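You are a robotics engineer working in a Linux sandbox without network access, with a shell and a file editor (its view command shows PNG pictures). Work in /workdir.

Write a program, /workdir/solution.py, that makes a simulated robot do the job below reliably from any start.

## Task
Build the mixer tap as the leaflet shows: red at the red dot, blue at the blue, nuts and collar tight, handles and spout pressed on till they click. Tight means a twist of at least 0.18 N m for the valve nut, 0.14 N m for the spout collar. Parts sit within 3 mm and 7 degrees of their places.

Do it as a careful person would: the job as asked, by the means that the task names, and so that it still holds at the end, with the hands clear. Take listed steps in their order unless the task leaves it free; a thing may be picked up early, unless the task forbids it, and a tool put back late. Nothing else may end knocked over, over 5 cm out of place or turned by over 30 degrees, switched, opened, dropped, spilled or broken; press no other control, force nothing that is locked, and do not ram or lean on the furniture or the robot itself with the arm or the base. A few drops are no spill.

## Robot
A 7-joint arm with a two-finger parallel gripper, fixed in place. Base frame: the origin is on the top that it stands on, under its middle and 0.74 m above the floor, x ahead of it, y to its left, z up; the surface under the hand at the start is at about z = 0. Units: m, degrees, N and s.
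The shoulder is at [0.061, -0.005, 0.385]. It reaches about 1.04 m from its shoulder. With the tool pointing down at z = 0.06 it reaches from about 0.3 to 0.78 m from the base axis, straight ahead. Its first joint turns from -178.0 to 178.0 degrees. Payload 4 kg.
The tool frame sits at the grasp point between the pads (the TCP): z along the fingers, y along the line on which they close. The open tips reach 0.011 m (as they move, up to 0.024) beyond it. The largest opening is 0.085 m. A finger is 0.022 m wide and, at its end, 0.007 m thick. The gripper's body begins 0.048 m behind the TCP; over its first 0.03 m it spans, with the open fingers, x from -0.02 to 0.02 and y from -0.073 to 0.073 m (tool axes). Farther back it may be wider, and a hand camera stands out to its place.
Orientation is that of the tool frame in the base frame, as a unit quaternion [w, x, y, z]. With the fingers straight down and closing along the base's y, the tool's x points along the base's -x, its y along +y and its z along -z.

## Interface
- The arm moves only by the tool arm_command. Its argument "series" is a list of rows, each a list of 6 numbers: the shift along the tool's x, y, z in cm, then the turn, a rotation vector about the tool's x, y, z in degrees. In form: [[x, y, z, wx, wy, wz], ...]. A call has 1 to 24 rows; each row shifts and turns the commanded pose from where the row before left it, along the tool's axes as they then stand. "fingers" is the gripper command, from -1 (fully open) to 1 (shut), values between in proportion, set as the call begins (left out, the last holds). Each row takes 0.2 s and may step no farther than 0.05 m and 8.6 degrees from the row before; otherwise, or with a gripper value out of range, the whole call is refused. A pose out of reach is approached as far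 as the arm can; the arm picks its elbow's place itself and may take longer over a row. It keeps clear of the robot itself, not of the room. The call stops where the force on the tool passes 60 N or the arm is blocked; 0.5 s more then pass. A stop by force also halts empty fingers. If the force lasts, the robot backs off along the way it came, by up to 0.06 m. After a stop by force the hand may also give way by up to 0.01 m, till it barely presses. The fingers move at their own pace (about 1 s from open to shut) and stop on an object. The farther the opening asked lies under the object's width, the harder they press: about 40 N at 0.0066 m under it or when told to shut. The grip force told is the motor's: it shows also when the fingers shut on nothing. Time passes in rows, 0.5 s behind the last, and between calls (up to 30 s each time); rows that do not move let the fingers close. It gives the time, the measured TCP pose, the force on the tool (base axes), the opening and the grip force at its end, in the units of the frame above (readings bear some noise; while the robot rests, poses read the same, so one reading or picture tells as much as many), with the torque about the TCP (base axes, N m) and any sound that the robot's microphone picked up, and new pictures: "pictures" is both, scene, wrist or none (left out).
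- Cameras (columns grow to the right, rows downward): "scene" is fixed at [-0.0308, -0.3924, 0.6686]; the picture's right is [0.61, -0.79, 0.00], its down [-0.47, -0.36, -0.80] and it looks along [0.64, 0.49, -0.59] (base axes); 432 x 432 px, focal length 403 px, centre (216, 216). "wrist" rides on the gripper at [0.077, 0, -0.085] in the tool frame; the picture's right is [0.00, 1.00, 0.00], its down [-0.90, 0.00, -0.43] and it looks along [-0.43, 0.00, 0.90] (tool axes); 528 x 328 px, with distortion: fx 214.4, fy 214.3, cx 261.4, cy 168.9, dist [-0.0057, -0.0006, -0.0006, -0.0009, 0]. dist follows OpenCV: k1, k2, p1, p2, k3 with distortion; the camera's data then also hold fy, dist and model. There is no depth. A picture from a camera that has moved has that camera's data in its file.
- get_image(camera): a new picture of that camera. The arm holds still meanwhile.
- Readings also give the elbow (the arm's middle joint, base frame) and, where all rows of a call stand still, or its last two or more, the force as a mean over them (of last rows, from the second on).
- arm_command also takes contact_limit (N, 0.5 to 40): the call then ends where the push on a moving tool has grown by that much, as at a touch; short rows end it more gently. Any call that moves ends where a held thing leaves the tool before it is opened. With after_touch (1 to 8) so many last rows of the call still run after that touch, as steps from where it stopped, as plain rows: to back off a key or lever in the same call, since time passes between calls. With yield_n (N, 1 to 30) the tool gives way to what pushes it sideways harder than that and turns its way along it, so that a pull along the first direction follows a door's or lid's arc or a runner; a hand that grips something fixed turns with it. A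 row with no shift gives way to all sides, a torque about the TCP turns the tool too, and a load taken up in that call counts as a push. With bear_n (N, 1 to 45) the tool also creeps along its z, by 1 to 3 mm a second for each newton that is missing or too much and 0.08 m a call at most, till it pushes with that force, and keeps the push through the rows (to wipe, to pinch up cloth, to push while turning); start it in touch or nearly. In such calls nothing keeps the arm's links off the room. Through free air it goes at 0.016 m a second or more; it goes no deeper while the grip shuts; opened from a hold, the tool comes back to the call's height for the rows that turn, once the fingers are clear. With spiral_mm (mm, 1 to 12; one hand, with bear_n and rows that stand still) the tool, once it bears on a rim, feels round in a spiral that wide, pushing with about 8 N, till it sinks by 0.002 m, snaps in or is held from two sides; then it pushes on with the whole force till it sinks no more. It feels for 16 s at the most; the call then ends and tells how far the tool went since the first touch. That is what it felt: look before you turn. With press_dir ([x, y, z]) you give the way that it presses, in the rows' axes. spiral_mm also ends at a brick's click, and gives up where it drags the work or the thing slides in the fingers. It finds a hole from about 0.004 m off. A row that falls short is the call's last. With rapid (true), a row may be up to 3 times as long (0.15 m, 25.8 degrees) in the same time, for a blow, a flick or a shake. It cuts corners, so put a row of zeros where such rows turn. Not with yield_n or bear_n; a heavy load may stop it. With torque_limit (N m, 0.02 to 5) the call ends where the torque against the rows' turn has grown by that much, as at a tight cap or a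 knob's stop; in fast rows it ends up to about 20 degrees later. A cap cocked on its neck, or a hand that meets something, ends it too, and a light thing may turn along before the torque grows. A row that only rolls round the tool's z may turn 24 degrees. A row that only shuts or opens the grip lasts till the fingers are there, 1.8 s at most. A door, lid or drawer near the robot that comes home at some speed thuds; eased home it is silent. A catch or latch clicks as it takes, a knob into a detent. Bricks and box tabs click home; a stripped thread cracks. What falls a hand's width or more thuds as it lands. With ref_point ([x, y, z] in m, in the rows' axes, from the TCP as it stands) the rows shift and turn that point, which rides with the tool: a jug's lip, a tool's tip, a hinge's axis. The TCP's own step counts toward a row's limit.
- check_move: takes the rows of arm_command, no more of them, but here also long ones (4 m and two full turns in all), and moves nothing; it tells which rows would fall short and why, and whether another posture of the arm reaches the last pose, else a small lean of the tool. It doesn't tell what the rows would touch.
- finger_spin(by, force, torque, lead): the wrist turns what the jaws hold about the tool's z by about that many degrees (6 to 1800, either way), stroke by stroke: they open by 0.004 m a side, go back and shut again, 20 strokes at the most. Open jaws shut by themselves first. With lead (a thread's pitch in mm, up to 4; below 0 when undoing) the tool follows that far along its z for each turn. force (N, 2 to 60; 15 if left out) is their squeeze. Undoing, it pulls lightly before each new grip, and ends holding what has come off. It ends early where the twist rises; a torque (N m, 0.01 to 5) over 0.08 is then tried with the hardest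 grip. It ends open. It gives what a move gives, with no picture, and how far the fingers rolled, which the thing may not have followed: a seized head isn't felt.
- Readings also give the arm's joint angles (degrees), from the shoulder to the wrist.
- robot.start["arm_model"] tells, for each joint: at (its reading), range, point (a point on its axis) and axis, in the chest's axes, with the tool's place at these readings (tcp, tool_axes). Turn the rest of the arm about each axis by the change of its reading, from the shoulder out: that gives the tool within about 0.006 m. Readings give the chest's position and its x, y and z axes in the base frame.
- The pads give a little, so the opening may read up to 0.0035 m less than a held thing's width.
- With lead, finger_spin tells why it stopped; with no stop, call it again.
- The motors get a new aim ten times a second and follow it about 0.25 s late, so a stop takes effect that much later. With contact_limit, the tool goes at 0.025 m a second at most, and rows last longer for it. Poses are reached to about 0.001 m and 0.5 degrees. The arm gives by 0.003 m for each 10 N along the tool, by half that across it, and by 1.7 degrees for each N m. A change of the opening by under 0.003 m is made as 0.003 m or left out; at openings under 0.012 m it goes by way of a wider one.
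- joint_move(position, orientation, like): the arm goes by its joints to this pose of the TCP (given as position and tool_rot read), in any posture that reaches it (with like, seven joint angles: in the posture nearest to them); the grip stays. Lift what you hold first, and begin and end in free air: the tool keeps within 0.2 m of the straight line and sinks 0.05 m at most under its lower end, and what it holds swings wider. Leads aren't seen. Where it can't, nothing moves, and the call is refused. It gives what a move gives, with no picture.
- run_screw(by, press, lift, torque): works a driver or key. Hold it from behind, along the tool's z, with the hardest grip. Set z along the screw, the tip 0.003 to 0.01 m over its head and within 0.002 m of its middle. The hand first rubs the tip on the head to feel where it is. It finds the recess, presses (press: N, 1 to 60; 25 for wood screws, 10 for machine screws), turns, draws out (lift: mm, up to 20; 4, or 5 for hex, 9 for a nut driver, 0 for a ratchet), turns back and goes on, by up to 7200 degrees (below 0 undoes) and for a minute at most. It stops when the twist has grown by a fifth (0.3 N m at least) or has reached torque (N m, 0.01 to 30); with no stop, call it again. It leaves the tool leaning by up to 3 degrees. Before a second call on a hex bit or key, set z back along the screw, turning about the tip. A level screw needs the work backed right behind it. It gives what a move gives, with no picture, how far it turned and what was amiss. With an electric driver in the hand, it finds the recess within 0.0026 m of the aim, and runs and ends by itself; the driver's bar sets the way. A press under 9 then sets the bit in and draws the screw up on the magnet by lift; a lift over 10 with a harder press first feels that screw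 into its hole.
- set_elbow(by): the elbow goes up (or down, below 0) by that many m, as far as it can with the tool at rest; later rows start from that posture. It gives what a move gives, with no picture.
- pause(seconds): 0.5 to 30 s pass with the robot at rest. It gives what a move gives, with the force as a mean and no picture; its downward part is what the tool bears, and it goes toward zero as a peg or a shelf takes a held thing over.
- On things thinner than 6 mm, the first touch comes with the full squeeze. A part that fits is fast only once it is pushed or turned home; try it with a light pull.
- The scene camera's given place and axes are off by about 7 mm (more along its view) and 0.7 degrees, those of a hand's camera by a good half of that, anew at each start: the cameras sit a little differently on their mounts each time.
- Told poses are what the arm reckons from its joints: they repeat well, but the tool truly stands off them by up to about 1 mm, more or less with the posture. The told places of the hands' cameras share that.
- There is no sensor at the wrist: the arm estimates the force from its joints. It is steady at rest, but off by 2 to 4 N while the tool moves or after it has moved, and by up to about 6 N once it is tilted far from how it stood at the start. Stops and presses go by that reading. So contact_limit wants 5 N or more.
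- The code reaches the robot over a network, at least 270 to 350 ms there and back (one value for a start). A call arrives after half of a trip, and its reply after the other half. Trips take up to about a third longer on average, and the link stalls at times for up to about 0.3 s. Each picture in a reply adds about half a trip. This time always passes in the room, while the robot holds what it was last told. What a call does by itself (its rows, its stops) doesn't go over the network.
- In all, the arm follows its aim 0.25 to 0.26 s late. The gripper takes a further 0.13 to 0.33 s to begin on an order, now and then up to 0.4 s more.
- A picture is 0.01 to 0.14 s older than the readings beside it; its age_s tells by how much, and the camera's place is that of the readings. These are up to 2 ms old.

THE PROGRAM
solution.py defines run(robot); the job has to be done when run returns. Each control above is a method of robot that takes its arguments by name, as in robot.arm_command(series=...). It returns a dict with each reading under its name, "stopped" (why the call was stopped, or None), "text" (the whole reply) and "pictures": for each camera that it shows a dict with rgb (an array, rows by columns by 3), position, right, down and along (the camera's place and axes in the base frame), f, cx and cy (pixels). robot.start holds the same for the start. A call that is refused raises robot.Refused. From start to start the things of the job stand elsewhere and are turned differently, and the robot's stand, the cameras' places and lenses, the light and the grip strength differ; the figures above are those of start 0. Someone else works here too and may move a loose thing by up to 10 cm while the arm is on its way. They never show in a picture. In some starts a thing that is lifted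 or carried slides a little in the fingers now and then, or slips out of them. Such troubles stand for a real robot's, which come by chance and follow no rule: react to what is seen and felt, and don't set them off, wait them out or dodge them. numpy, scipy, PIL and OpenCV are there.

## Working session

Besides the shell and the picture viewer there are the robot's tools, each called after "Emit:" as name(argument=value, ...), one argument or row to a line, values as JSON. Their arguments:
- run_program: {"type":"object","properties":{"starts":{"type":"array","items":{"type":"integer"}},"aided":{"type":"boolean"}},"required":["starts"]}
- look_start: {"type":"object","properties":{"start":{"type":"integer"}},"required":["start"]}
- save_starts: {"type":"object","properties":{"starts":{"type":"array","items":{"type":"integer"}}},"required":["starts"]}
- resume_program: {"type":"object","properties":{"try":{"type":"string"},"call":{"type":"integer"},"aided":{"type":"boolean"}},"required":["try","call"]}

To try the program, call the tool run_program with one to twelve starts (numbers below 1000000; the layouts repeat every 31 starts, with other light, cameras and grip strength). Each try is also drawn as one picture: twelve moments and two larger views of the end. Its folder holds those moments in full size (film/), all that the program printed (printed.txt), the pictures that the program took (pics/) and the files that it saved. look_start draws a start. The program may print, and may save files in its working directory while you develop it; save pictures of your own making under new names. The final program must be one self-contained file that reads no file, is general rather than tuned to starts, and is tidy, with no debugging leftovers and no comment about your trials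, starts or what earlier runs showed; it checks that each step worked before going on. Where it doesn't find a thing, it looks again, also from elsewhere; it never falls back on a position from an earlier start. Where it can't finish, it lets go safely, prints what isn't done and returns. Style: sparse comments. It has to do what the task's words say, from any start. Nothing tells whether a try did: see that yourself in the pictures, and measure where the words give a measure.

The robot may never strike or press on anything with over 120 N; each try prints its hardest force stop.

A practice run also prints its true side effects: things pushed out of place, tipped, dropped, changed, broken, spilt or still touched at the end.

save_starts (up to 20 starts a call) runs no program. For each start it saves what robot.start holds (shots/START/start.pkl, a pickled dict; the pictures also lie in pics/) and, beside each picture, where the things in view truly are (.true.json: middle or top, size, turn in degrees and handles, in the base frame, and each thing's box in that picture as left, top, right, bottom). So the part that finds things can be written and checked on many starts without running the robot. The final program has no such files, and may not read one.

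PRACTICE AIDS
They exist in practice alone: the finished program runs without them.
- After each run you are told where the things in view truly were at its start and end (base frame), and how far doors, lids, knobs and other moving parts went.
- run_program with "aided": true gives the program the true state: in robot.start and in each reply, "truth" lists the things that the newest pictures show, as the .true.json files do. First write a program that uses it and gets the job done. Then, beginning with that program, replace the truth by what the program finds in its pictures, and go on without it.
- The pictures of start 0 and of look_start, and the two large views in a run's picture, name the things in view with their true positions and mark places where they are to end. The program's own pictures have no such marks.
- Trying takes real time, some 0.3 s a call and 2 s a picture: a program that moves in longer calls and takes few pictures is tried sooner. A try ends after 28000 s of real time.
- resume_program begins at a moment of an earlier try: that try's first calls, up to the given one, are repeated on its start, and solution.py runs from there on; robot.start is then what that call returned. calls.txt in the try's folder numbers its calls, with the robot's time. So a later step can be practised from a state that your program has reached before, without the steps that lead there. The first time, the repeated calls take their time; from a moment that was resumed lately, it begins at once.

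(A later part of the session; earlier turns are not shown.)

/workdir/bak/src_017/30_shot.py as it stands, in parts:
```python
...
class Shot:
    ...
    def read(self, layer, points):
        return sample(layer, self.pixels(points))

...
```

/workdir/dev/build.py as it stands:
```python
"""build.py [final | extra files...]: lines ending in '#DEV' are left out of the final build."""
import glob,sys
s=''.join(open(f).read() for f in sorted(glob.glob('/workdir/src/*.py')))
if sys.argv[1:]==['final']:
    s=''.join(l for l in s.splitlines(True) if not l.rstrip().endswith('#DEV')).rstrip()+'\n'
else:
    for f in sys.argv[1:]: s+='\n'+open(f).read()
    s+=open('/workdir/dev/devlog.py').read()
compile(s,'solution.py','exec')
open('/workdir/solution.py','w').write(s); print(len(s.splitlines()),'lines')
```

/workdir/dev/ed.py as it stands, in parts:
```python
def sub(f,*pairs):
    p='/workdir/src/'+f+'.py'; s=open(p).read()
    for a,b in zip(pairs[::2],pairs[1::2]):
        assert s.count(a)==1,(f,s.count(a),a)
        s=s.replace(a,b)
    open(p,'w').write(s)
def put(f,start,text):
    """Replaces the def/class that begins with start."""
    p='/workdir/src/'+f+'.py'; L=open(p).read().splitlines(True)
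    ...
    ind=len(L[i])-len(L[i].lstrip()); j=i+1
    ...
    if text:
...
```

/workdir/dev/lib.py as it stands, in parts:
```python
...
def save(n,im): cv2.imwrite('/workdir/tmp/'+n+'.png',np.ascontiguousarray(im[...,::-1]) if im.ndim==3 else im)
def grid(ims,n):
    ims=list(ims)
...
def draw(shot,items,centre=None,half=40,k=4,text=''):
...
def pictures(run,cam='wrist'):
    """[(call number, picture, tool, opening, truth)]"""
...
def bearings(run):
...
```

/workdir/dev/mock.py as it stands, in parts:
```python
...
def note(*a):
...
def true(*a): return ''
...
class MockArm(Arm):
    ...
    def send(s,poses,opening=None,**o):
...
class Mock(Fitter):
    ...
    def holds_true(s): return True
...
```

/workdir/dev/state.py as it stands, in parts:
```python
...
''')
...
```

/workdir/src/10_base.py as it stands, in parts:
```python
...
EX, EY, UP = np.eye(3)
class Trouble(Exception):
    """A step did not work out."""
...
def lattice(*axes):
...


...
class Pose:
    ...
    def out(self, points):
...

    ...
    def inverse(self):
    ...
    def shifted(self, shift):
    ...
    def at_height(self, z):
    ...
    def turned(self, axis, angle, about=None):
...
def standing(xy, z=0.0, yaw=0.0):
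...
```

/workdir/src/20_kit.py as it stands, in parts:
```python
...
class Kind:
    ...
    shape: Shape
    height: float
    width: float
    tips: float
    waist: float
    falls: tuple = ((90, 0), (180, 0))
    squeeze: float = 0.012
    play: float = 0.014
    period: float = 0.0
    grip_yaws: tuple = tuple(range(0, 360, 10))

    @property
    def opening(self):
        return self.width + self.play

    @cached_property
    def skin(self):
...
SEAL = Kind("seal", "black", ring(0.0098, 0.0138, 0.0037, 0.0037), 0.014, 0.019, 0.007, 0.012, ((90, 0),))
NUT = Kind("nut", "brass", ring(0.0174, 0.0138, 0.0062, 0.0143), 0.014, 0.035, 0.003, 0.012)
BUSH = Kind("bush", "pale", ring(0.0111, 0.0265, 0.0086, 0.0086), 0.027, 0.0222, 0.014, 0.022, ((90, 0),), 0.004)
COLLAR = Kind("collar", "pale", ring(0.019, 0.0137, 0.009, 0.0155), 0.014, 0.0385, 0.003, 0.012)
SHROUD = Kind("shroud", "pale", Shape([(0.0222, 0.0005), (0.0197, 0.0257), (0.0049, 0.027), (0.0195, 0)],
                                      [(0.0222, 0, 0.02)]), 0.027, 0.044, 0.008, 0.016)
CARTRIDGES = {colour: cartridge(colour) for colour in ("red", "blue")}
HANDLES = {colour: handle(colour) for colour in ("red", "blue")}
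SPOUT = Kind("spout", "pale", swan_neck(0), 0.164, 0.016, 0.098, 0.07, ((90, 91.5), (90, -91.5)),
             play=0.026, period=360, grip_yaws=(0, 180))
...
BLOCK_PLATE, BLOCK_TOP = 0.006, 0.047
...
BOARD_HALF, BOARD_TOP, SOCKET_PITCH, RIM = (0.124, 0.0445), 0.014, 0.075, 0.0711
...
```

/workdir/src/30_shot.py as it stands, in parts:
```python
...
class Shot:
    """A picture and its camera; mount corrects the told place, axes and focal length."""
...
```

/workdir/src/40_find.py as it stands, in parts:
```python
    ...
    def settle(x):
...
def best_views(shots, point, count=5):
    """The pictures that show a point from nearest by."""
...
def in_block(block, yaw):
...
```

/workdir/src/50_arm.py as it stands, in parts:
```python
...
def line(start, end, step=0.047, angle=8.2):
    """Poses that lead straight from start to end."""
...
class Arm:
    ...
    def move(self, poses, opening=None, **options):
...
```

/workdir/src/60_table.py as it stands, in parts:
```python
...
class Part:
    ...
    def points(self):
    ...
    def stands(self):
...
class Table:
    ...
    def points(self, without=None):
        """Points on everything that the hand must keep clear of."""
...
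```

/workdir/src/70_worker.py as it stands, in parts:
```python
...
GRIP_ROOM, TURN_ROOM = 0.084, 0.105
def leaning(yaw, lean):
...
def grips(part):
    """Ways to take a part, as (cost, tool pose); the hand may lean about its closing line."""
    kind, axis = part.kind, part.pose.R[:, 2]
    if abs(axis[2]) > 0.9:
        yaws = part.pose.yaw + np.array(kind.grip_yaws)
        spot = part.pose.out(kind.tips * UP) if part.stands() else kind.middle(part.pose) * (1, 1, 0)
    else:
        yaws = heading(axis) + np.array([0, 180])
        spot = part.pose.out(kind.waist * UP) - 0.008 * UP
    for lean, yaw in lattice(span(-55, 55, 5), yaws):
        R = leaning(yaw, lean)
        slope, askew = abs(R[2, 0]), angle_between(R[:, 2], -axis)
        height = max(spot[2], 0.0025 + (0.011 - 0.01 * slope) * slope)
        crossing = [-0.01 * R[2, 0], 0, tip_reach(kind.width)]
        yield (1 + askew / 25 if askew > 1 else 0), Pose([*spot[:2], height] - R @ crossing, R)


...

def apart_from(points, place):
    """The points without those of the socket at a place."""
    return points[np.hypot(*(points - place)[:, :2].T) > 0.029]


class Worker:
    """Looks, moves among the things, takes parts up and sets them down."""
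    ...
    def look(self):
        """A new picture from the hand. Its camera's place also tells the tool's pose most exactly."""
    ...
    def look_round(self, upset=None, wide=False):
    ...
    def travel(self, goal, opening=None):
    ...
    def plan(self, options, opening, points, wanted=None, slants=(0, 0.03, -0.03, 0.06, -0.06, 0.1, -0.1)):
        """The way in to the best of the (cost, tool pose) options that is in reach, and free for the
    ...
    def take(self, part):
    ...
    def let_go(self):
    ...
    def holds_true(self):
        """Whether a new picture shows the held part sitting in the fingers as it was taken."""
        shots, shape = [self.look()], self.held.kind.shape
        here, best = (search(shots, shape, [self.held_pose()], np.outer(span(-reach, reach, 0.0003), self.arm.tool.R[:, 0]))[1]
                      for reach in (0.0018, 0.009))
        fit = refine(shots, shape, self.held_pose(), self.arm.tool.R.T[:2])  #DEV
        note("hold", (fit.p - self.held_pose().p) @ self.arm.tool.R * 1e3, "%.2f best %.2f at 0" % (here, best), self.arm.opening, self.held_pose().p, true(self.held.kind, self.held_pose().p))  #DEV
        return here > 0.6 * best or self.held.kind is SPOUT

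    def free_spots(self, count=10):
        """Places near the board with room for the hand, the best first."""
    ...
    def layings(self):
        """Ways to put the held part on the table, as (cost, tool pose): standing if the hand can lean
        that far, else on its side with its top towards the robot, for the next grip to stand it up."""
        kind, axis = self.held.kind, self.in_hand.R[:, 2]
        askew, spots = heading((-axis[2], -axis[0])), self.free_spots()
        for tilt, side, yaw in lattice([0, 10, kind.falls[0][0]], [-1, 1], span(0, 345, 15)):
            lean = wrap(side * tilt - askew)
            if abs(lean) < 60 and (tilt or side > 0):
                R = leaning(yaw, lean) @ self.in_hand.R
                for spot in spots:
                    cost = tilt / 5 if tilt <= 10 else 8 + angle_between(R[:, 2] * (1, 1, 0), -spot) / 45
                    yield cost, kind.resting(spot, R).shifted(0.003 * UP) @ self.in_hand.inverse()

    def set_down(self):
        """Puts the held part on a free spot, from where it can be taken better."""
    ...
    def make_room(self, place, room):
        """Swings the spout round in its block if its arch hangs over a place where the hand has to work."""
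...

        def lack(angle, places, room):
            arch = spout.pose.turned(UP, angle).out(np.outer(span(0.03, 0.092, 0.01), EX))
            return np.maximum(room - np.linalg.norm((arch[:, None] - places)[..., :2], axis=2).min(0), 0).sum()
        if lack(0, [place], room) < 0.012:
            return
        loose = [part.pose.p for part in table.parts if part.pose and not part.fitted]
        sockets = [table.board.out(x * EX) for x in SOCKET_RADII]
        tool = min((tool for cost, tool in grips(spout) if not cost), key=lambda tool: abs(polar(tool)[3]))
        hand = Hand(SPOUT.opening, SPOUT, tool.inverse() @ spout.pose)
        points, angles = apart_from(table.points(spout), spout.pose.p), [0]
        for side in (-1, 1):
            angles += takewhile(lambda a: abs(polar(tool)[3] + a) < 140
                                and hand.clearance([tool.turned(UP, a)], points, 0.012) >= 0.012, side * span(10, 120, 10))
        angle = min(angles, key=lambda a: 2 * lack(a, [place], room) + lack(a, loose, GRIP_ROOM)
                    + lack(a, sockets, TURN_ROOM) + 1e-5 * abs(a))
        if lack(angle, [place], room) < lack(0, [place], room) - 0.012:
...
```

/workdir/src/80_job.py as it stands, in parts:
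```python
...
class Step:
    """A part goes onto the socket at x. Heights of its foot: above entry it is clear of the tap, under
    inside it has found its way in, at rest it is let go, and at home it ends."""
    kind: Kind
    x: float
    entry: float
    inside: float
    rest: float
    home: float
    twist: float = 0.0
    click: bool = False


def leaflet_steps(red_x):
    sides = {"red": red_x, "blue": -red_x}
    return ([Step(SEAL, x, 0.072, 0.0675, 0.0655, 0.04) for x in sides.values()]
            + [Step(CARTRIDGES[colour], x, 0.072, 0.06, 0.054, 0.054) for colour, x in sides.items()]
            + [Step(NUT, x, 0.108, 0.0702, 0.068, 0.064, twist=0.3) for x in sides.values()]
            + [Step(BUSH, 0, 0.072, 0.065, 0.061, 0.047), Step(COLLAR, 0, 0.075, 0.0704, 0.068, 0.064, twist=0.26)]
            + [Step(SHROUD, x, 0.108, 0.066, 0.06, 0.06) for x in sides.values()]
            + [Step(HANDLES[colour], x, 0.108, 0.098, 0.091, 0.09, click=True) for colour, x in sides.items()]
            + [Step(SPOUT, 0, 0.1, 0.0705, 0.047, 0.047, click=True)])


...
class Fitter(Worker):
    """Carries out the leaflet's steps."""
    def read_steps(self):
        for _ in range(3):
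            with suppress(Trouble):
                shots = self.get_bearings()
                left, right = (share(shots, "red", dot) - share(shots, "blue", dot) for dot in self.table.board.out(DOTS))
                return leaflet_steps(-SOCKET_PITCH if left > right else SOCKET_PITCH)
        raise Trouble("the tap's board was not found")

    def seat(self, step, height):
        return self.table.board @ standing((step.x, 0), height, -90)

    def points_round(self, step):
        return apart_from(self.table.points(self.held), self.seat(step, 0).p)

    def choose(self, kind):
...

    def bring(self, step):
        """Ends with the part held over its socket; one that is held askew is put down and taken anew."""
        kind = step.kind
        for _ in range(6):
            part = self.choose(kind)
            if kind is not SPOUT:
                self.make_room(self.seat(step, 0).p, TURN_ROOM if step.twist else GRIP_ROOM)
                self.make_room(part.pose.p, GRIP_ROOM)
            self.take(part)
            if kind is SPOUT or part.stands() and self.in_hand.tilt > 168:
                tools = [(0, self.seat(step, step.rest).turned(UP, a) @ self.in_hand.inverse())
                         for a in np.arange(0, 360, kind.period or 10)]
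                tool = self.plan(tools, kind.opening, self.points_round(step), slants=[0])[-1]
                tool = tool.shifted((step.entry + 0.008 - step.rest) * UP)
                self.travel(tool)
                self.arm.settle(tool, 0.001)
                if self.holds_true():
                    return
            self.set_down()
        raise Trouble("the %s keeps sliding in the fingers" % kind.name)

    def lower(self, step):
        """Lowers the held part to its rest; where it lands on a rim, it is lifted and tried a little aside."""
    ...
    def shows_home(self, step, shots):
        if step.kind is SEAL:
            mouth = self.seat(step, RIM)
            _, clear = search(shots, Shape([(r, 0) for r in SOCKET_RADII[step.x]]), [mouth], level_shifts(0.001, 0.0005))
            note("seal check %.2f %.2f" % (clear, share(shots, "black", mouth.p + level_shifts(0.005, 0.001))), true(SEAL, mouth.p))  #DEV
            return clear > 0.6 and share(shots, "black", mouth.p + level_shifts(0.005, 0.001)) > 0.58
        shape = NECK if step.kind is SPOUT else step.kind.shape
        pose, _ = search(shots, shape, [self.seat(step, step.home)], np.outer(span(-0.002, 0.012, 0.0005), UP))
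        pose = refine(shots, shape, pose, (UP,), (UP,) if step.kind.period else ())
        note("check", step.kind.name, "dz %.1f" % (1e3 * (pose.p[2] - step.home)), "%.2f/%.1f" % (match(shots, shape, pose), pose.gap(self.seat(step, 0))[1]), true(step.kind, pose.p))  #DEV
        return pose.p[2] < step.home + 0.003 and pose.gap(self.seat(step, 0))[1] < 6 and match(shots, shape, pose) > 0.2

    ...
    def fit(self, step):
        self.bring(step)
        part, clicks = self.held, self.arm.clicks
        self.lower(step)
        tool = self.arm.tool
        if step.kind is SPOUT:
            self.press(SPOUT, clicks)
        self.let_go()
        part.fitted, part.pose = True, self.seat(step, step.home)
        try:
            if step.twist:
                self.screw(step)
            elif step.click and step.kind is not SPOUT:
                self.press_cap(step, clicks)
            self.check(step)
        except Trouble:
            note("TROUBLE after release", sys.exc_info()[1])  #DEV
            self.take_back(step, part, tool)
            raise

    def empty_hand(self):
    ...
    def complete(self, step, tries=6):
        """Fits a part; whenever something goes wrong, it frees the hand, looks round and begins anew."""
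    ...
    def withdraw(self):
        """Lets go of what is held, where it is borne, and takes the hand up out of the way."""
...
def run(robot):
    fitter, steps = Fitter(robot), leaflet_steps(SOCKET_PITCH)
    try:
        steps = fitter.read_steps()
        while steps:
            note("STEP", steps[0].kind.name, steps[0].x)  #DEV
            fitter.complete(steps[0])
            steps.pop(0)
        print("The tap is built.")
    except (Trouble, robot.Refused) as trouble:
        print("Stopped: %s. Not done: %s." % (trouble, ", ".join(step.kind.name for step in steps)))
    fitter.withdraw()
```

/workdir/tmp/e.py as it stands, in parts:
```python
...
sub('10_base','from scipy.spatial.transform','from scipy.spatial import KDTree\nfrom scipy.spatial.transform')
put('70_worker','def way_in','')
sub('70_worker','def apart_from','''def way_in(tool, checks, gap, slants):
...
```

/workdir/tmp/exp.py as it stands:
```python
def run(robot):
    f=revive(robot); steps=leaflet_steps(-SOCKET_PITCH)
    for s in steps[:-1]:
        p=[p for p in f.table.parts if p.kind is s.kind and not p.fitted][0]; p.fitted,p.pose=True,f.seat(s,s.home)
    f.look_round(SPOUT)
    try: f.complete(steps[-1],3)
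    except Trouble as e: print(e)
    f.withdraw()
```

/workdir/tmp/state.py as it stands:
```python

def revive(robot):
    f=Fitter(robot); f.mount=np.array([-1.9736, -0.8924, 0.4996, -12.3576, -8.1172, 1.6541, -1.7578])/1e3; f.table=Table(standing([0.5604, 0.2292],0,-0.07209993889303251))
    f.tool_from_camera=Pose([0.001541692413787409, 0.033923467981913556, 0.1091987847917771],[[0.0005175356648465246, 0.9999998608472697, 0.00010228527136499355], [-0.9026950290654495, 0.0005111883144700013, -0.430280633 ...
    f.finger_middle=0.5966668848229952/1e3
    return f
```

```bash
cd /workdir; grep -v "^found\|^stances\|fingers=-1.0\|get_i\|^leaflet\|^block\|^spout" runs/019_start18/notes.txt | cut -c1-230 | head -60
```

```text
lying spout [0.5033 0.0781 0.0078] [0.7256 0.6881 0.    ] [ 0.6879 -0.7254  0.0262] 0.5596864490702237
  #25 check series=14  every row is in reach
plan cost 6.1 gap 14.0 [ 0.5089 14.2634  0.0276 29.2178  2.4407 -4.3639] [0.   0.   0.06]
  #26 arm_c series=11 fingers=0.012 960.4 [0.5527,0.1262,0.0872] [-0.9,0.7,-1.1] 0.0416 0.0 tz -0.24 j[13,49,0,99,-6,28,36] 
sight spout [0.5093 0.0768 0.0078] [ 5.9538 -1.2259  0.    ] -46 0.53 TRUE [0.603, 0.099] yaw -55.0 tilt 90 z [-0.003, 0.022]
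  #28 arm_c series=2 963.0 [0.5574,0.1244,0.0869] [-0.9,0.6,-0.9] 0.0416 0.1 tz -0.11 j[12,49,0,98,-6,29,36] 
  #29 arm_c series=4 contact=8 966.4 [0.5591,0.124,0.0279] [-0.4,0.9,0.5] 0.0416 0.0 tz -0.21 j[12,56,0,97,-6,22,37] 
  #30 arm_c series=1 fingers=0.906 968.2 [0.5591,0.1241,0.0282] [-0.8,0.7,0.3] 0.0161 38.9 tz -0.28 j[12,56,-1,97,-6,22,37] 
in hand [-70.0276   0.4237  14.42  ] 0.0161
  #32 arm_c series=11 971.7 [0.5592,0.1238,0.0881] [-0.4,0.6,-2.3] 0.0161 39.0 tz -0.14 j[12,49,0,97,-5,29,36] 
TROUBLE no free way for the hand
  #35 arm_c series=4 974.3 [0.5592,0.1238,0.0881] [-0.8,0.6,-2.4] 0.0161 38.9 tz -0.13 j[12,49,0,97,-5,29,36] 
  #36 check series=13  every row is in reach
plan cost 10.9 gap 14.0 [   0.5913    3.7056    0.0313 -138.7056   -3.294     3.7502] [0.   0.   0.06]
  #37 arm_c series=23 980.9 [0.6496,0.0378,0.0913] [-0.9,-0.3,-1.6] 0.0161 38.5 tz -0.14 j[27,68,49,70,-46,66,-112] 
  #38 arm_c series=3 982.4 [0.6495,0.0374,0.0437] [-1.1,0.2,0.5] 0.0161 38.7 tz -0.23 j[26,72,47,70,-48,62,-112] 
  #39 arm_c series=6 contact=5 984.4 [0.6511,0.0381,0.0283] [-0.8,0.2,3.6] 0.0161 38.4 tz -0.06 j[26,73,46,69,-48,61,-112] 
  #40 arm_c series=1 fingers=0.012 986.0 [0.651,0.0383,0.0255] [-0.4,0.3,1.2] 0.0416 0.1 tz -0.07 j[26,74,46,69,-48,61,-112] 
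  #41 arm_c series=3 987.5 [0.6497,0.0381,0.0921] [-0.5,0.6,-1.2] 0.0416 0.0 tz -0.29 j[27,68,50,70,-46,66,-112] 
lying spout [0.6965 0.0889 0.0078] [-0.7184 -0.6956  0.    ] [-0.6954  0.7182  0.0262] 0.5061200972849123
  #66 check series=15  every row is in reach
plan cost 5.2 gap 14.0 [  0.5838   3.6056   0.029   40.4713  12.9813 -15.2146] [0.   0.   0.06]
  #67 arm_c series=12 fingers=0.012 1034.2 [0.643,0.0374,0.0908] [-0.4,-0.2,-0.4] 0.0424 0.1 tz -0.03 j[-3,52,2,94,-40,26,84] 
sight spout [0.6971 0.0866 0.0078] [ 0.5328 -2.3557  0.    ] 134 0.66 TRUE [0.609, 0.06] yaw 126.0 tilt 90 z [-0.003, 0.022]
  #69 arm_c series=2 1036.9 [0.6428,0.0329,0.0896] [-0.3,1.9,-0.2] 0.0424 0.1 tz -0.06 j[-4,52,2,94,-40,26,84] 
  #70 arm_c series=4 contact=8 1040.3 [0.6437,0.035,0.0282] [-0.6,-0.2,-0.3] 0.0424 0.1 tz -0.19 j[-6,60,-3,92,-41,20,87] 
  #71 arm_c series=1 fingers=0.906 1042.1 [0.643,0.0342,0.028] [-0.6,0.1,-1.0] 0.0047 0.1 tz -0.19 j[-6,60,-3,92,-41,20,88] 
  #72 arm_c series=1 fingers=0.012 1043.9 [0.643,0.0342,0.028] [-0.6,0.0,-0.8] 0.0416 0.0 tz -0.18 j[-6,60,-3,92,-41,20,88] 
  #73 arm_c series=3 1045.5 [0.6434,0.0345,0.0883] [-1.0,0.4,-1.3] 0.0416 0.0 tz -0.2 j[-4,53,1,93,-38,26,83] 
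TROUBLE the fingers did not get the spout
  #76 arm_c series=4 1048.1 [0.6435,0.0344,0.088] [-0.8,0.4,-1.2] 0.0416 0.1 tz -0.2 j[-4,53,1,93,-38,26,83] 
lying spout [0.6195 0.0359 0.0078] [-0.7524 -0.6587  0.    ] [-0.6585  0.7521  0.0262] 0.5255403507694002
  #101 check series=14  every row is in reach
plan cost 5.4 gap 14.0 [  0.5041  -1.4467   0.0288  42.6495  10.1627 -11.0327] [0.   0.   0.06]
  #102 arm_c series=11 fingers=0.012 1096.6 [0.5643,-0.0134,0.0886] [-1.3,-0.1,-0.9] 0.0421 0.1 tz -0.36 j[-7,47,2,106,-38,21,85] 
sight spout [0.6208 0.0336 0.0078] [ 1.2874 -2.2249  0.    ] 131 0.69 TRUE [0.532, 0.013] yaw 123.0 tilt 90 z [-0.003, 0.022]
  #104 arm_c series=2 1098.4 [0.5652,-0.015,0.0887] [-1.7,0.2,-0.7] 0.0421 0.0 tz -0.44 j[-8,47,2,106,-38,21,85] 
  #105 arm_c series=4 contact=8 1101.8 [0.5658,-0.0141,0.0286] [0.0,0.6,-0.4] 0.0421 0.0 tz -0.15 j[-12,56,-4,105,-39,13,89] 
  #106 arm_c series=1 fingers=0.906 1103.7 [0.5658,-0.0141,0.029] [0.2,0.3,-0.5] 0.0161 38.5 tz -0.17 j[-11,56,-4,105,-40,12,88] 
in hand [65.0938  0.1137 39.3263] 0.0161
  #108 arm_c series=12 1107.4 [0.565,-0.0136,0.0891] [-1.4,-0.2,-2.9] 0.0161 38.9 tz -0.17 j[-7,47,2,106,-38,21,85] 
TROUBLE no free way for the hand
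  #111 arm_c series=4 1110.0 [0.5653,-0.0143,0.0892] [-1.9,-0.2,-2.7] 0.0161 39.5 tz -0.21 j[-8,47,2,106,-38,21,85] 
  #112 check series=9  every row is in reach
plan cost 9.2 gap 14.0 [  0.5899   2.8857   0.0321  -2.8857  -0.7506 -14.8911] [0.   0.   0.06]
  #113 arm_c series=6 1113.0 [0.6481,0.0308,0.0919] [0.0,0.5,-2.7] 0.0161 39.3 tz -0.27 j[20,54,27,94,-48,28,36] 
  #114 arm_c series=3 1114.5 [0.649,0.0301,0.0449] [-0.7,-0.3,-1.9] 0.0161 38.4 tz -0.11 j[16,58,21,94,-51,21,40] 
  #115 arm_c series=6 contact=5 1116.9 [0.6493,0.0299,0.0288] [-0.8,-0.2,0.9] 0.0161 39.3 tz -0.36 j[15,60,20,94,-52,20,41] stopped in row 6: the force on the tool changed by as much as was asked; the commanded pose now lies on th
  #116 arm_c series=1 fingers=0.012 1118.3 [0.6487,0.0302,0.029] [0.0,-0.2,0.2] 0.0416 0.1 tz -0.28 j[15,60,20,94,-52,20,41] 
  #117 arm_c series=3 1119.7 [0.6481,0.0302,0.0918] [-0.6,-0.7,-1.3] 0.0416 0.0 tz -0.26 j[19,53,26,95,-47,27,36] 
  #118 arm_c series=5 1122.3 [0.648,0.0293,0.3096] [-0.2,0.0,0.2] 0.0416 0.0 tz -0.27 j[27,36,41,84,-30,55,20] 
cpu 14
```

View /workdir/runs/019_start18/film.png

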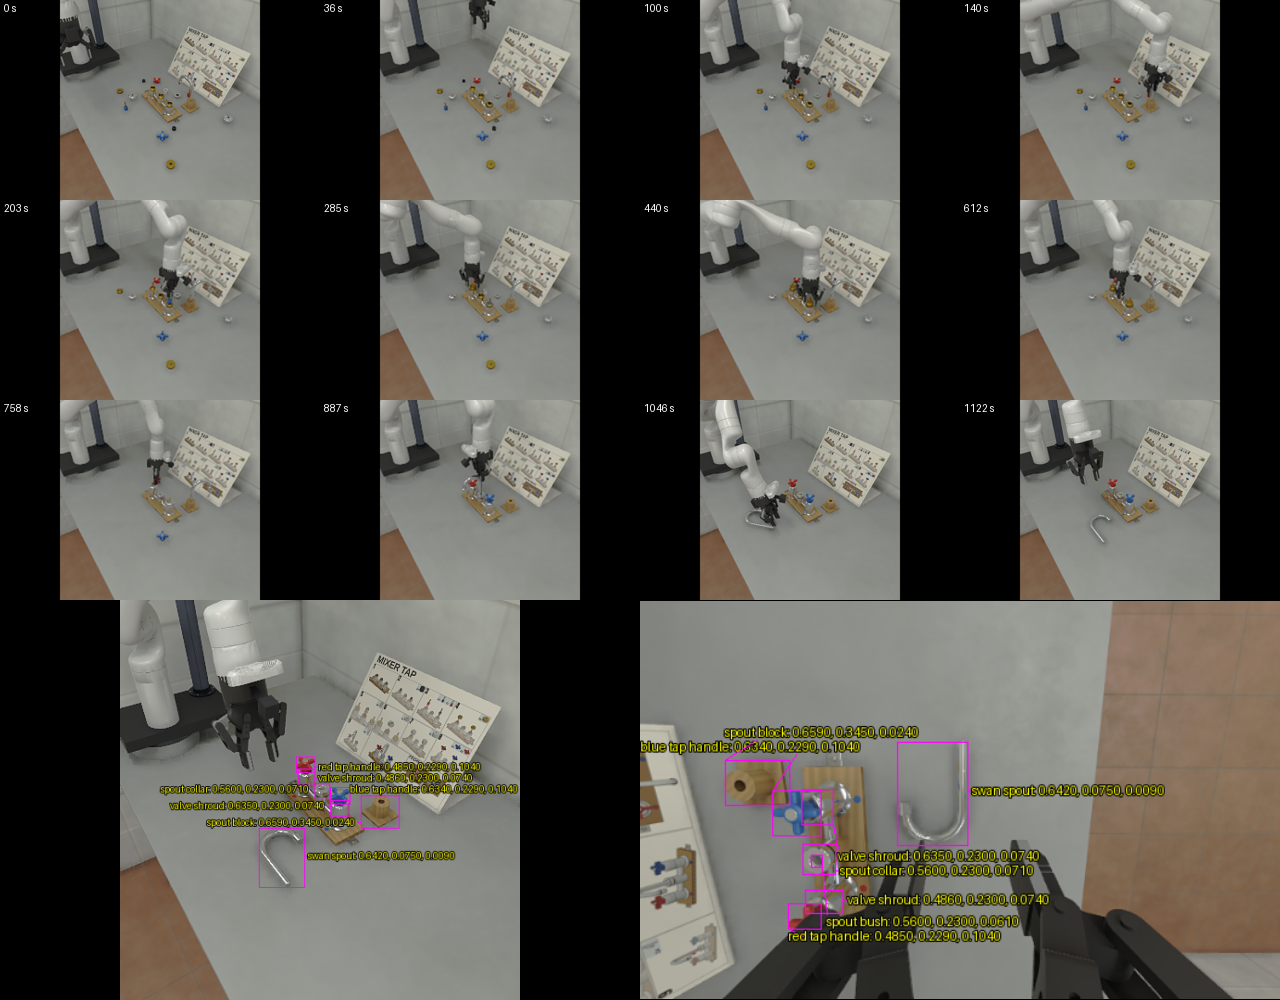

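```bash
cd /workdir && python - <<'E'
import sys,re; sys.path.insert(0,'dev')
from ed import *
p='/workdir/src/80_job.py'; s=open(p).read()
s=re.sub(r'self\.seat\(step, 0\)','step.place',s); s=s.replace('self.seat(step, ','step.place.at_height(')
open(p,'w').write(s)
put('80_job','def seat','')
sub('80_job','''    x: float
''','''    place: Pose
''','A part goes onto the socket at x. Heights of its foot: above entry it is clear of the tap, under\n    inside','A part goes into the socket at a place. Heights of its foot: above entry it is clear of the socket,\n    under inside',
'SOCKET_RADII[step.x]','SOCKET_RADII[SOCKET_PITCH]',
'leaflet_steps(-SOCKET_PITCH if','leaflet_steps(self.table.board, -SOCKET_PITCH if','leaflet_steps(SOCKET_PITCH)','leaflet_steps(Pose(), SOCKET_PITCH)')
put('80_job','def leaflet_steps','''
def leaflet_steps(board, red_x):
    red, middle, blue = (board @ standing((x, 0), 0, -90) for x in (red_x, 0, -red_x))
    sides = {"red": red, "blue": blue}.items()
    return ([Step(SEAL, place, 0.072, 0.0675, 0.0655, 0.04) for _, place in sides]
            + [Step(CARTRIDGES[colour], place, 0.072, 0.06, 0.054, 0.054) for colour, place in sides]
            + [Step(NUT, place, 0.108, 0.0702, 0.068, 0.064, twist=0.3) for _, place in sides]
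            + [Step(BUSH, middle, 0.072, 0.065, 0.061, 0.047)]
            + [Step(COLLAR, middle, 0.075, 0.0704, 0.068, 0.064, twist=0.26)]
            + [Step(SHROUD, place, 0.108, 0.066, 0.06, 0.06) for _, place in sides]
            + [Step(HANDLES[colour], place, 0.108, 0.098, 0.091, 0.09, click=True) for colour, place in sides]
            + [Step(SPOUT, middle, 0.1, 0.0705, 0.047, 0.047, click=True)])
''')
put('80_job','def bring','''
    def hover(self, step, period):
        """Carries the held part over the socket, turned by any multiple of period."""
        tools = [(0, step.place.at_height(step.rest).turned(UP, a) @ self.in_hand.inverse()) for a in range(0, 360, period)]
        tool = self.plan(tools, step.kind.opening, self.points_round(step), slants=[0])[-1]
        tool = tool.shifted((step.entry + 0.008 - step.rest) * UP)
        self.travel(tool)
        self.arm.settle(tool, 0.001)

    def put_away(self):
        """Stands the spout in its block; anything else, or a spout that will not go there, goes on the table."""
        if self.held.kind is SPOUT and self.table.block:
            with suppress(Trouble):
                step = Step(SPOUT, self.table.block, BLOCK_TOP + 0.02, BLOCK_TOP - 0.012, BLOCK_PLATE, BLOCK_PLATE)
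                self.hover(step, 10)
                self.lower(step)
                self.leave_spout()
                return
        self.set_down()

    def bring(self, step):
        """Ends with the part held over its socket; one that is held askew is put down and taken anew."""
        kind = step.kind
        for _ in range(6):
            part = self.choose(kind)
            if kind is not SPOUT:
                self.make_room(step.place.p, TURN_ROOM if step.twist else GRIP_ROOM)
                self.make_room(part.pose.p, GRIP_ROOM)
            self.take(part)
            if part.stands() and (kind is SPOUT or self.in_hand.tilt > 168):
                self.hover(step, kind.period or 10)
                if kind is SPOUT or self.holds_true():
                    return
            self.put_away()
        raise Trouble("the %s keeps sliding in the fingers" % kind.name)
''')
sub('80_job','''            self.set_down()
        self.held = None''','''            self.put_away()
        self.held = None''')
sub('20_kit','period: float = 0.0','period: int = 0')
sub('70_worker',' or self.held.kind is SPOUT\n','\n',
'''            self.let_go()
            spout.pose = in_block(table.block, spout.pose.yaw)
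            arm.move(line(arm.aim, arm.aim.shifted(0.08 * UP), 0.02))
''','''            self.leave_spout()

    def leave_spout(self):
        """Lets go of the spout in its block and draws the fingers back from under its arch."""
        arm, spout = self.arm, self.held
        self.let_go()
        spout.pose = in_block(self.table.block, spout.pose.yaw)
        arm.move(line(arm.aim, arm.aim.shifted(-0.08 * arm.aim.R[:, 2]), 0.02))
''',
'''        yield (1 + askew / 25 if askew > 1 else 0), Pose(''','''        cost = (askew > 1) + askew / 25 + 10 * (not part.stands() and askew > part.pose.tilt - 33)
        yield cost, Pose(''',
'if not cost), key','if cost < 1), key',
'''lattice([0, 10, kind.falls[0][0]], [-1, 1]''','''lattice([0, 10, kind.falls[0][0], self.held.pose.tilt], [-1, 1]''',
'''else 8 + angle_between''','''else tilt / 10 + angle_between''')
put('70_worker','def apart_from','''
def apart_from(points, place):
    """The points without those of the socket at a place and of the plate under it."""
    distance = np.hypot(*(points - place)[:, :2].T)
    return points[distance > np.where(points[:, 2] > BLOCK_PLATE + 0.001, 0.029, 0.05)]
''') if 0 else None
p='/workdir/dev/mock.py'; s=open(p).read().replace('leaflet_steps(-','leaflet_steps(f.table.board,-'); open(p,'w').write(s)
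E
sed -i 's/leaflet_steps(-/leaflet_steps(f.table.board,-/; s/f.seat(s,s.home)/s.place.at_height(s.home)/' tmp/exp.py; python dev/build.py tmp/state.py tmp/exp.py
```

```text
1602 lines
```

Emit:
resume_program(
  try="018_start18",
  call=495,
  aided=true,
)

```text
start 18: the program ran to its end; ended at 1076 s after 79 calls; force stops 0; side effects: none; picture: runs/020_start18/film.png
truly, at the start (base frame, m): seat seal middle [0.332, 0.263, 0.007], turned 100.0 degrees; red cartridge middle [0.587, 0.401, 0.027], turned 20.0 degrees; valve shroud middle [0.431, 0.133, 0.014], turned -107.0 degrees; seat seal middle [0.732, 0.186, 0.007], turned -167.0 degrees; blue cartridge middle [0.487, 0.063, 0.027], turned -127.0 degrees; valve shroud middle [0.835, 0.433, 0.014], turned -71.0 degrees; spout bush middle [0.495, 0.307, 0.014], turned 84.0 degrees; valve nut middle [0.34, 0.101, 0.007], turned 90.0 degrees; red tap handle middle [0.381, 0.325, 0.014], turned 96.0 degrees; valve nut middle [0.874, 0.061, 0.007], turned -166.0 degrees; blue tap handle middle [0.745, 0.112, 0.014], turned 55.0 degrees; spout collar middle [0.554, 0.345, 0.007], turned 2.0 degrees; swan spout middle [0.611, 0.347, 0.089], turned -88.0 degrees
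truly, at the end (base frame, m): valve shroud middle [0.486, 0.23, 0.074], turned -96.0 degrees; valve shroud middle [0.635, 0.23, 0.074], turned -170.0 degrees; red tap handle middle [0.485, 0.229, 0.104], turned 90.0 degrees; blue tap handle middle [0.634, 0.229, 0.104], turned 90.0 degrees; spout collar middle [0.56, 0.23, 0.071], turned -54.0 degrees; swan spout middle [0.559, 0.184, 0.129], turned -1.0 degrees; spout block middle [0.66, 0.344, 0.024], turned 2.0 degrees; leaflet middle [0.531, 0.554, 0.133], turned 4.0 degrees
```

```bash
cd /workdir; grep -v "^found\|^stances\|fingers=-1.0\|get_i\|^leaflet\|^block\|^spout\|^  #" runs/020_start18/notes.txt | cut -c1-230 | head -60
```

```text
lying spout [0.5071 0.081  0.0078] [0.7218 0.6921 0.    ] [ 0.6919 -0.7215  0.0262] 0.5649363981830061
plan cost 16.3 gap 14.0 [ 0.512  14.4469  0.0283 29.35    4.9014 -8.7164] [0.   0.   0.06]
sight spout [0.5088 0.0775 0.0078] [ 1.7066 -3.5279  0.    ] -47 0.55 TRUE [0.603, 0.099] yaw -55.0 tilt 90 z [-0.003, 0.022]
in hand [-70.8075   0.5931   8.9223] 0.0161
plan cost 11.9 gap 14.0 [   0.5916    3.7296    0.0321 -138.7296   -6.6866    7.6192] [0.   0.   0.06]
plan cost 6.0 gap 14.0 [  0.5825   3.0388   0.0287  42.0603  23.4469 -25.9854] [0.   0.   0.06]
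sight spout [0.6943 0.0867 0.008 ] [-3.3234 -0.2746  0.    ] 135 0.55 TRUE [0.608, 0.06] yaw 126.0 tilt 90 z [-0.003, 0.022]
in hand [53.1052  0.4835 61.5481] 0.0161
plan cost 3.4 gap 6.4 [  0.6823  31.42     0.0847 111.7929 -51.3603 -20.6353] [0.   0.   0.06]
lowered 4.2 [-0.1593 -0.9245] aimed [0. 0.] True
plan cost 1.6 gap 14.0 [ 0.6907 29.8642  0.1282 22.1095  0.     -0.    ] [0.   0.   0.06]
sight spout [0.6592 0.3442 0.006 ] [0.241  0.3192 0.    ] -128 0.52 TRUE [0.63, 0.308] yaw -39.0 tilt 1 z [0.006, 0.172]
in hand [ -0.3035   0.366  122.5724] 0.0161
plan cost 1.5 gap 14.0 [ 0.5498 24.6612  0.1696 64.8291 -0.0317 -0.1632] [0.   0.   0.06]
lowered -0.6 [ 0.3333 -0.0009] aimed [0. 0.] True
click at 15
check spout dz -4.0 0.56/1.2 TRUE [0.559, 0.184] yaw -1.0 tilt 0 z [0.047, 0.211]
cpu 10
```

```bash
cd /workdir && cat > tmp/drop.py <<'E'
def run(robot):
    f=Fitter(robot); steps=f.read_steps(); rng=np.random.default_rng(int(f.mount[0]*1e7)%1000)
    for step in steps:
        note("STEP", step.kind.name, 0)
        try:
            if step.kind is not SPOUT:
                with suppress(Trouble):
                    part=f.choose(step.kind); f.make_room(part.pose.p,GRIP_ROOM); f.take(part)
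                    spot=f.free_spots()[0]
                    opts=[(rng.random(),Pose(spot+rng.uniform(0.08,0.14)*UP,leaning(y,l))) for y in range(0,360,20) for l in (-50,50)]
                    f.travel(f.plan(opts,0.06,f.table.points(part))[-1])
                    f.let_go(); f.arm.send([f.arm.aim]*5); f.look(); note('SAY dropped',true(step.kind,spot))
                f.empty_hand(); f.look_round(step.kind)
            f.complete(step,4)
        except Trouble as e:
            print(step.kind.name,e); f.withdraw(); break
    f.withdraw()
E
sed -i 's/note("STEP", steps\[0\].kind.name, steps\[0\].x)/note("STEP", steps[0].kind.name, 0)/' src/80_job.py; python dev/build.py tmp/drop.py
```

```text
1604 lines
```

Emit:
run_program(
  starts=[1,20],
  aided=true,
)

```text
start 1: the program ran to its end; ended at 1479 s after 586 calls; force stops 0; side effects: none; picture: runs/021_start1/film.png
truly, at the start (base frame, m): seat seal middle [0.43, 0.404, 0.007], turned 36.0 degrees; red cartridge middle [0.593, 0.179, 0.027], turned 117.0 degrees; valve shroud middle [0.522, 0.154, 0.014], turned 102.0 degrees; seat seal middle [0.419, 0.202, 0.007], turned 91.0 degrees; blue cartridge middle [0.557, 0.092, 0.027], turned 44.0 degrees; valve shroud middle [0.698, 0.141, 0.014], turned 9.0 degrees; spout bush middle [0.633, 0.117, 0.014], turned 180.0 degrees; valve nut middle [0.37, 0.278, 0.007], turned -77.0 degrees; red tap handle middle [0.365, 0.354, 0.014], turned -119.0 degrees; valve nut middle [0.795, 0.18, 0.007], turned 135.0 degrees; blue tap handle middle [0.792, 0.263, 0.014], turned -153.0 degrees; spout collar middle [0.521, 0.419, 0.007], turned 160.0 degrees; swan spout middle [0.654, 0.394, 0.089], turned -103.0 degrees
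truly, at the end (base frame, m): red cartridge middle [0.485, 0.28, 0.081], turned 63.0 degrees; valve shroud middle [0.52, 0.153, 0.014], turned 102.0 degrees; blue cartridge middle [0.526, 0.185, 0.01], turned 63.0 degrees; valve shroud middle [0.698, 0.141, 0.014], turned 9.0 degrees; spout bush middle [0.633, 0.117, 0.014], turned 180.0 degrees; valve nut middle [0.37, 0.278, 0.007], turned -77.0 degrees; red tap handle middle [0.365, 0.354, 0.014], turned -119.0 degrees; valve nut middle [0.795, 0.18, 0.007], turned 135.0 degrees; blue tap handle middle [0.792, 0.263, 0.014], turned -153.0 degrees; spout collar middle [0.521, 0.419, 0.007], turned 160.0 degrees; swan spout middle [0.654, 0.394, 0.089], turned -103.0 degrees
Trying the blue cartridge again: no blue cartridge is to be seen.
Trying the blue cartridge again: no blue cartridge is to be seen.
Trying the blue cartridge again: no blue cartridge is to be seen.
blue cartridge no blue cartridge is to be seen

start 20: the program ran to its end; ended at 428 s after 197 calls; force stops 0; side effects: none; picture: runs/021_start20/film.png
truly, at the start (base frame, m): seat seal middle [0.125, -0.227, 0.007], turned 141.0 degrees; red cartridge middle [0.218, -0.717, 0.027], turned 139.0 degrees; valve shroud middle [0.285, -0.175, 0.014], turned -102.0 degrees; seat seal middle [0.168, -0.49, 0.007], turned -36.0 degrees; blue cartridge middle [0.209, -0.286, 0.027], turned -112.0 degrees; valve shroud middle [0.09, -0.574, 0.014], turned -19.0 degrees; spout bush middle [0.292, -0.691, 0.014], turned 121.0 degrees; valve nut middle [0.311, -0.087, 0.007], turned 120.0 degrees; red tap handle middle [0.337, -0.256, 0.014], turned -113.0 degrees; valve nut middle [0.219, -0.766, 0.007], turned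 175.0 degrees; blue tap handle middle [0.36, -0.674, 0.014], turned 25.0 degrees; spout collar middle [0.304, -0.403, 0.007], turned -111.0 degrees; swan spout middle [0.392, -0.53, 0.089], turned 171.0 degrees; leaflet middle [0.564, -0.41, 0.133], turned -91.0 degrees; spout block middle [0.385, -0.576, 0.024], turned -99.0 degrees
truly, at the end (base frame, m): seat seal middle [0.125, -0.227, 0.007], turned 141.0 degrees; red cartridge middle [0.218, -0.717, 0.027], turned 139.0 degrees; valve shroud middle [0.285, -0.175, 0.014], turned -102.0 degrees; seat seal middle [0.11, -0.464, 0.009], turned -80.0 degrees; blue cartridge middle [0.209, -0.286, 0.027], turned -112.0 degrees; valve shroud middle [0.09, -0.574, 0.014], turned -19.0 degrees; spout bush middle [0.292, -0.691, 0.014], turned 121.0 degrees; valve nut middle [0.311, -0.087, 0.007], turned 120.0 degrees; red tap handle middle [0.337, -0.256, 0.014], turned -113.0 degrees; valve nut middle [0.219, -0.766, 0.007], turned 175.0 degrees; blue tap handle middle [0.36, -0.674, 0.014], turned 25.0 degrees; spout collar middle [0.304, -0.403, 0.007], turned -111.0 degrees; swan spout middle [0.392, -0.53, 0.089], turned 171.0 degrees; spout block middle [0.385, -0.576, 0.024], turned -99.0 degrees
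Trying the seal again: the fingers did not get the seal.
Trying the seal again: the fingers did not get the seal.
Trying the seal again: the fingers did not get the seal.
seal the fingers did not get the seal
```

```bash
cd /workdir; python dev/s.py 021_start1 021_start20; awk '/SAY dropped/{f=1} f' runs/021_start20/notes.txt | grep -v "fingers=-1.0\|^leaflet\|^block\|^spout\|check ser" | grep "seal\|^plan\|arm_c" | cut -c1-170 | head -20;  awk '/STEP blue c/{f=1} f' runs/021_start1/notes.txt | grep "blue c" | head -8; grep -h "stances red c\|found red c" runs/021_start1/notes.txt | tail -2
```

```text
== 021_start1
seal: T <SAY dropped TRUE [0.385, 0.131] yaw -83.0 tilt 90 z [-0.003, 0.022]> T hold(0.22,0.28@0) L-0.3 chk 0.81 0.75
seal: plan16.0/14.0 T <SAY dropped TRUE [0.471, 0.474] yaw -51.0 tilt 180 z [0.0, 0.014]> T hold(0.21,0.35@0) L4.7 L-0.4 chk 0.79 0.79
red cart: T <SAY dropped TRUE [0.607, 0.136] yaw -34.0 tilt 90 z [-0.002, 0.022]> plan24.6/1.5 T plan11.9/14.0 plan8.0/7.8 T T L1.2 chk 0.6 0.57/0.0
blue car: T <SAY dropped TRUE [0.526, 0.185] yaw 63.0 tilt 90 z [-0.004, 0.023]> <no blue cartridge is to be seen> <no blue cartridge is to be seen> <no blue cartridge is to be seen> <no blue cartridge is to be seen> <cpu 498>
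== 021_start20
seal: plan3.2/5.8 T <SAY dropped TRUE [0.121, -0.462] yaw -114.0 tilt 90 z [-0.003, 0.022]> <the fingers did not get the seal> <the fingers did not get the seal> <the fingers did not get the seal> <the fingers did not get the seal> <cpu 102>
  #54 arm_c series=4 104.5 [0.1093,-0.4795,0.0816] [-0.7,-0.2,0.8] 0.0332 0.1 tz 0.07 j[-129,80,-47,72,7,68,119] 
  #55 arm_c series=1 106.0 [0.1092,-0.4786,0.1196] [-1.2,-1.0,0.5] 0.0332 0.1 tz 0.01 j[-130,76,-48,74,5,69,117] 
stances seal [ 0.3053 -0.4009  0.    ] [(0, 0.58), (90, 0.32)]
stances seal [ 0.1256 -0.2262  0.    ] [(0, 0.8), (90, 0.51)]
stances seal [ 0.12   -0.4613  0.    ] [(0, 0.66), (90, 0.54)]
found seal [ 0.1256 -0.2262  0.    ] 0 0 0.8
found seal [ 0.12   -0.4613  0.    ] 0 0 0.66
plan cost 1.2 gap 14.0 [  0.4652 -82.5932   0.0312   2.5932   0.      -0.    ] [0.   0.   0.06]
  #82 arm_c series=11 fingers=0.224 173.3 [0.1204,-0.4618,0.0932] [-1.4,-0.4,0.3] 0.0332 0.0 tz 0.09 j[-77,47,9,103,-12,31,14] 
sight seal [ 0.119  -0.4629  0.    ] [-0.9902 -1.518   0.    ] 0 0.55 TRUE [0.121, -0.462] yaw -114.0 tilt 90 z [-0.003, 0.022]
  #84 arm_c series=4 contact=8 178.2 [0.1186,-0.4641,0.0308] [-0.1,0.1,1.6] 0.0332 0.0 tz 0.0 j[-78,55,7,102,-14,24,15] 
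  #85 arm_c series=3 179.7 [0.119,-0.463,0.0313] [-1.1,-1.3,0.8] 0.0332 0.0 tz -0.02 j[-78,54,7,102,-14,24,15] 
  #86 arm_c series=1 fingers=0.835 181.7 [0.1194,-0.4633,0.0325] [-0.5,-0.8,5.6] 0.0124 22.0 tz -0.06 j[-79,54,6,102,-14,24,15] 
  #87 arm_c series=1 fingers=0.224 183.9 [0.1196,-0.4635,0.0324] [-1.9,-1.0,1.3] 0.0332 0.1 tz 0.05 j[-78,54,7,102,-14,24,15] 
  #88 arm_c series=3 185.4 [0.1184,-0.4632,0.0908] [-0.8,0.8,-0.5] 0.0332 0.0 tz -0.04 j[-77,47,9,103,-12,31,14] 
TROUBLE the fingers did not get the seal
  #91 arm_c series=4 188.3 [0.1183,-0.4637,0.0906] [-0.6,0.1,-0.1] 0.0332 0.0 tz -0.07 j[-77,47,9,103,-12,31,14] 
stances seal [ 0.3053 -0.4011  0.    ] [(0, 0.56), (90, 0.28)]
stances seal [ 0.1256 -0.2265  0.    ] [(0, 0.79), (90, 0.48)]
stances seal [ 0.1216 -0.4629  0.    ] [(0, 0.69), (90, 0.56)]
STEP blue cartridge 0
sight blue cartridge [0.5573 0.0926 0.    ] [0.0444 0.111  0.    ] 0 0.79 TRUE [0.557, 0.092] yaw 44.0 tilt 0 z [0.0, 0.054]
found blue cartridge [0.8313 0.5643 0.0129] -108 100 0.0
found blue cartridge [0.5378 0.1704 0.0129] -118 100 0.21
found blue cartridge [0.5378 0.1704 0.0129] -118 100 0.21
found blue cartridge [0.8411 0.5492 0.0098] 63 90 0.01
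found blue cartridge [0.533  0.1825 0.0098] -27 90 0.21
found blue cartridge [0.533  0.1825 0.0098] -27 90 0.21
stances red cartridge [0.5987 0.1229 0.    ] [(0, 0.36), (90, 0.26), (100, 0.44)]
found red cartridge [0.5918 0.115  0.0129] -129 100 0.44
```

```bash
cd /workdir && cat >> dev/lib.py <<'E'
def rounds(run):
    """Lists of overview shots: [(first call, shots, truth)]"""
    run='/workdir/runs/'+run; mount,board=bearings(run); out=[]; cur=[]
    for n,p,t,w,tr in pictures(run)+[(0,0,Pose(),0,0)]:
        if abs(t.p[2]-0.31)<0.004 and w>0.08: cur.append((n,p,t,w,tr))
        else: cur=[]
        if len(cur)==12: out.append(cur); cur=[]
    return mount,board,out
E
cat > tmp/t5.py <<'E'
exec(open('/workdir/dev/lib.py').read())
ims=[]
for run,k,pt in (('021_start20',1,(0.121,-0.462,0.01)),('021_start20',1,(0.125,-0.227,0.007)),('021_start1',1,(0.385,0.131,0.01)),('021_start1',3,(0.607,0.136,0.01)),('021_start1',4,(0.526,0.185,0.01))):
    mount,board,R=rounds(run); shots=[Shot(p,mount,t,w) for n,p,t,w,_ in R[k]]
    V=best_views(shots,np.array(pt),4)
    hv=[Shot(p,mount,t,w) for n,p,t,w,_ in pictures('/workdir/runs/'+run) if n>R[k][-1][0]][:1]
    ims+=[draw(s,[],np.array(pt),22,5) for s in (V*4)[:4]+hv]
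save('a',grid(ims,5))
E
python tmp/t5.py; awk '/STEP seal/{n++} n==1' runs/021_start1/notes.txt | grep "stances seal\|sight\|in hand"
```

```text
sight seal [0.4195 0.2029 0.    ] [ 0.3533 -0.6095  0.    ] 0 0.86 TRUE [0.419, 0.202] yaw 91.0 tilt 0 z [0.0, 0.014]
in hand [ 0.5754  0.3906 30.9392] 0.0155
stances seal [0.521  0.4206 0.    ] [(0, 0.57), (90, 0.25)]
stances seal [0.43   0.4059 0.    ] [(0, 0.82), (90, 0.43)]
stances seal [0.3856 0.1317 0.    ] [(0, 0.58), (90, 0.62)]
sight seal [0.4301 0.4055 0.    ] [ 0.0606 -0.4328  0.    ] 0 0.88 TRUE [0.43, 0.404] yaw 36.0 tilt 0 z [0.0, 0.014]
in hand [-1.084   0.4271 31.4702] 0.016
```

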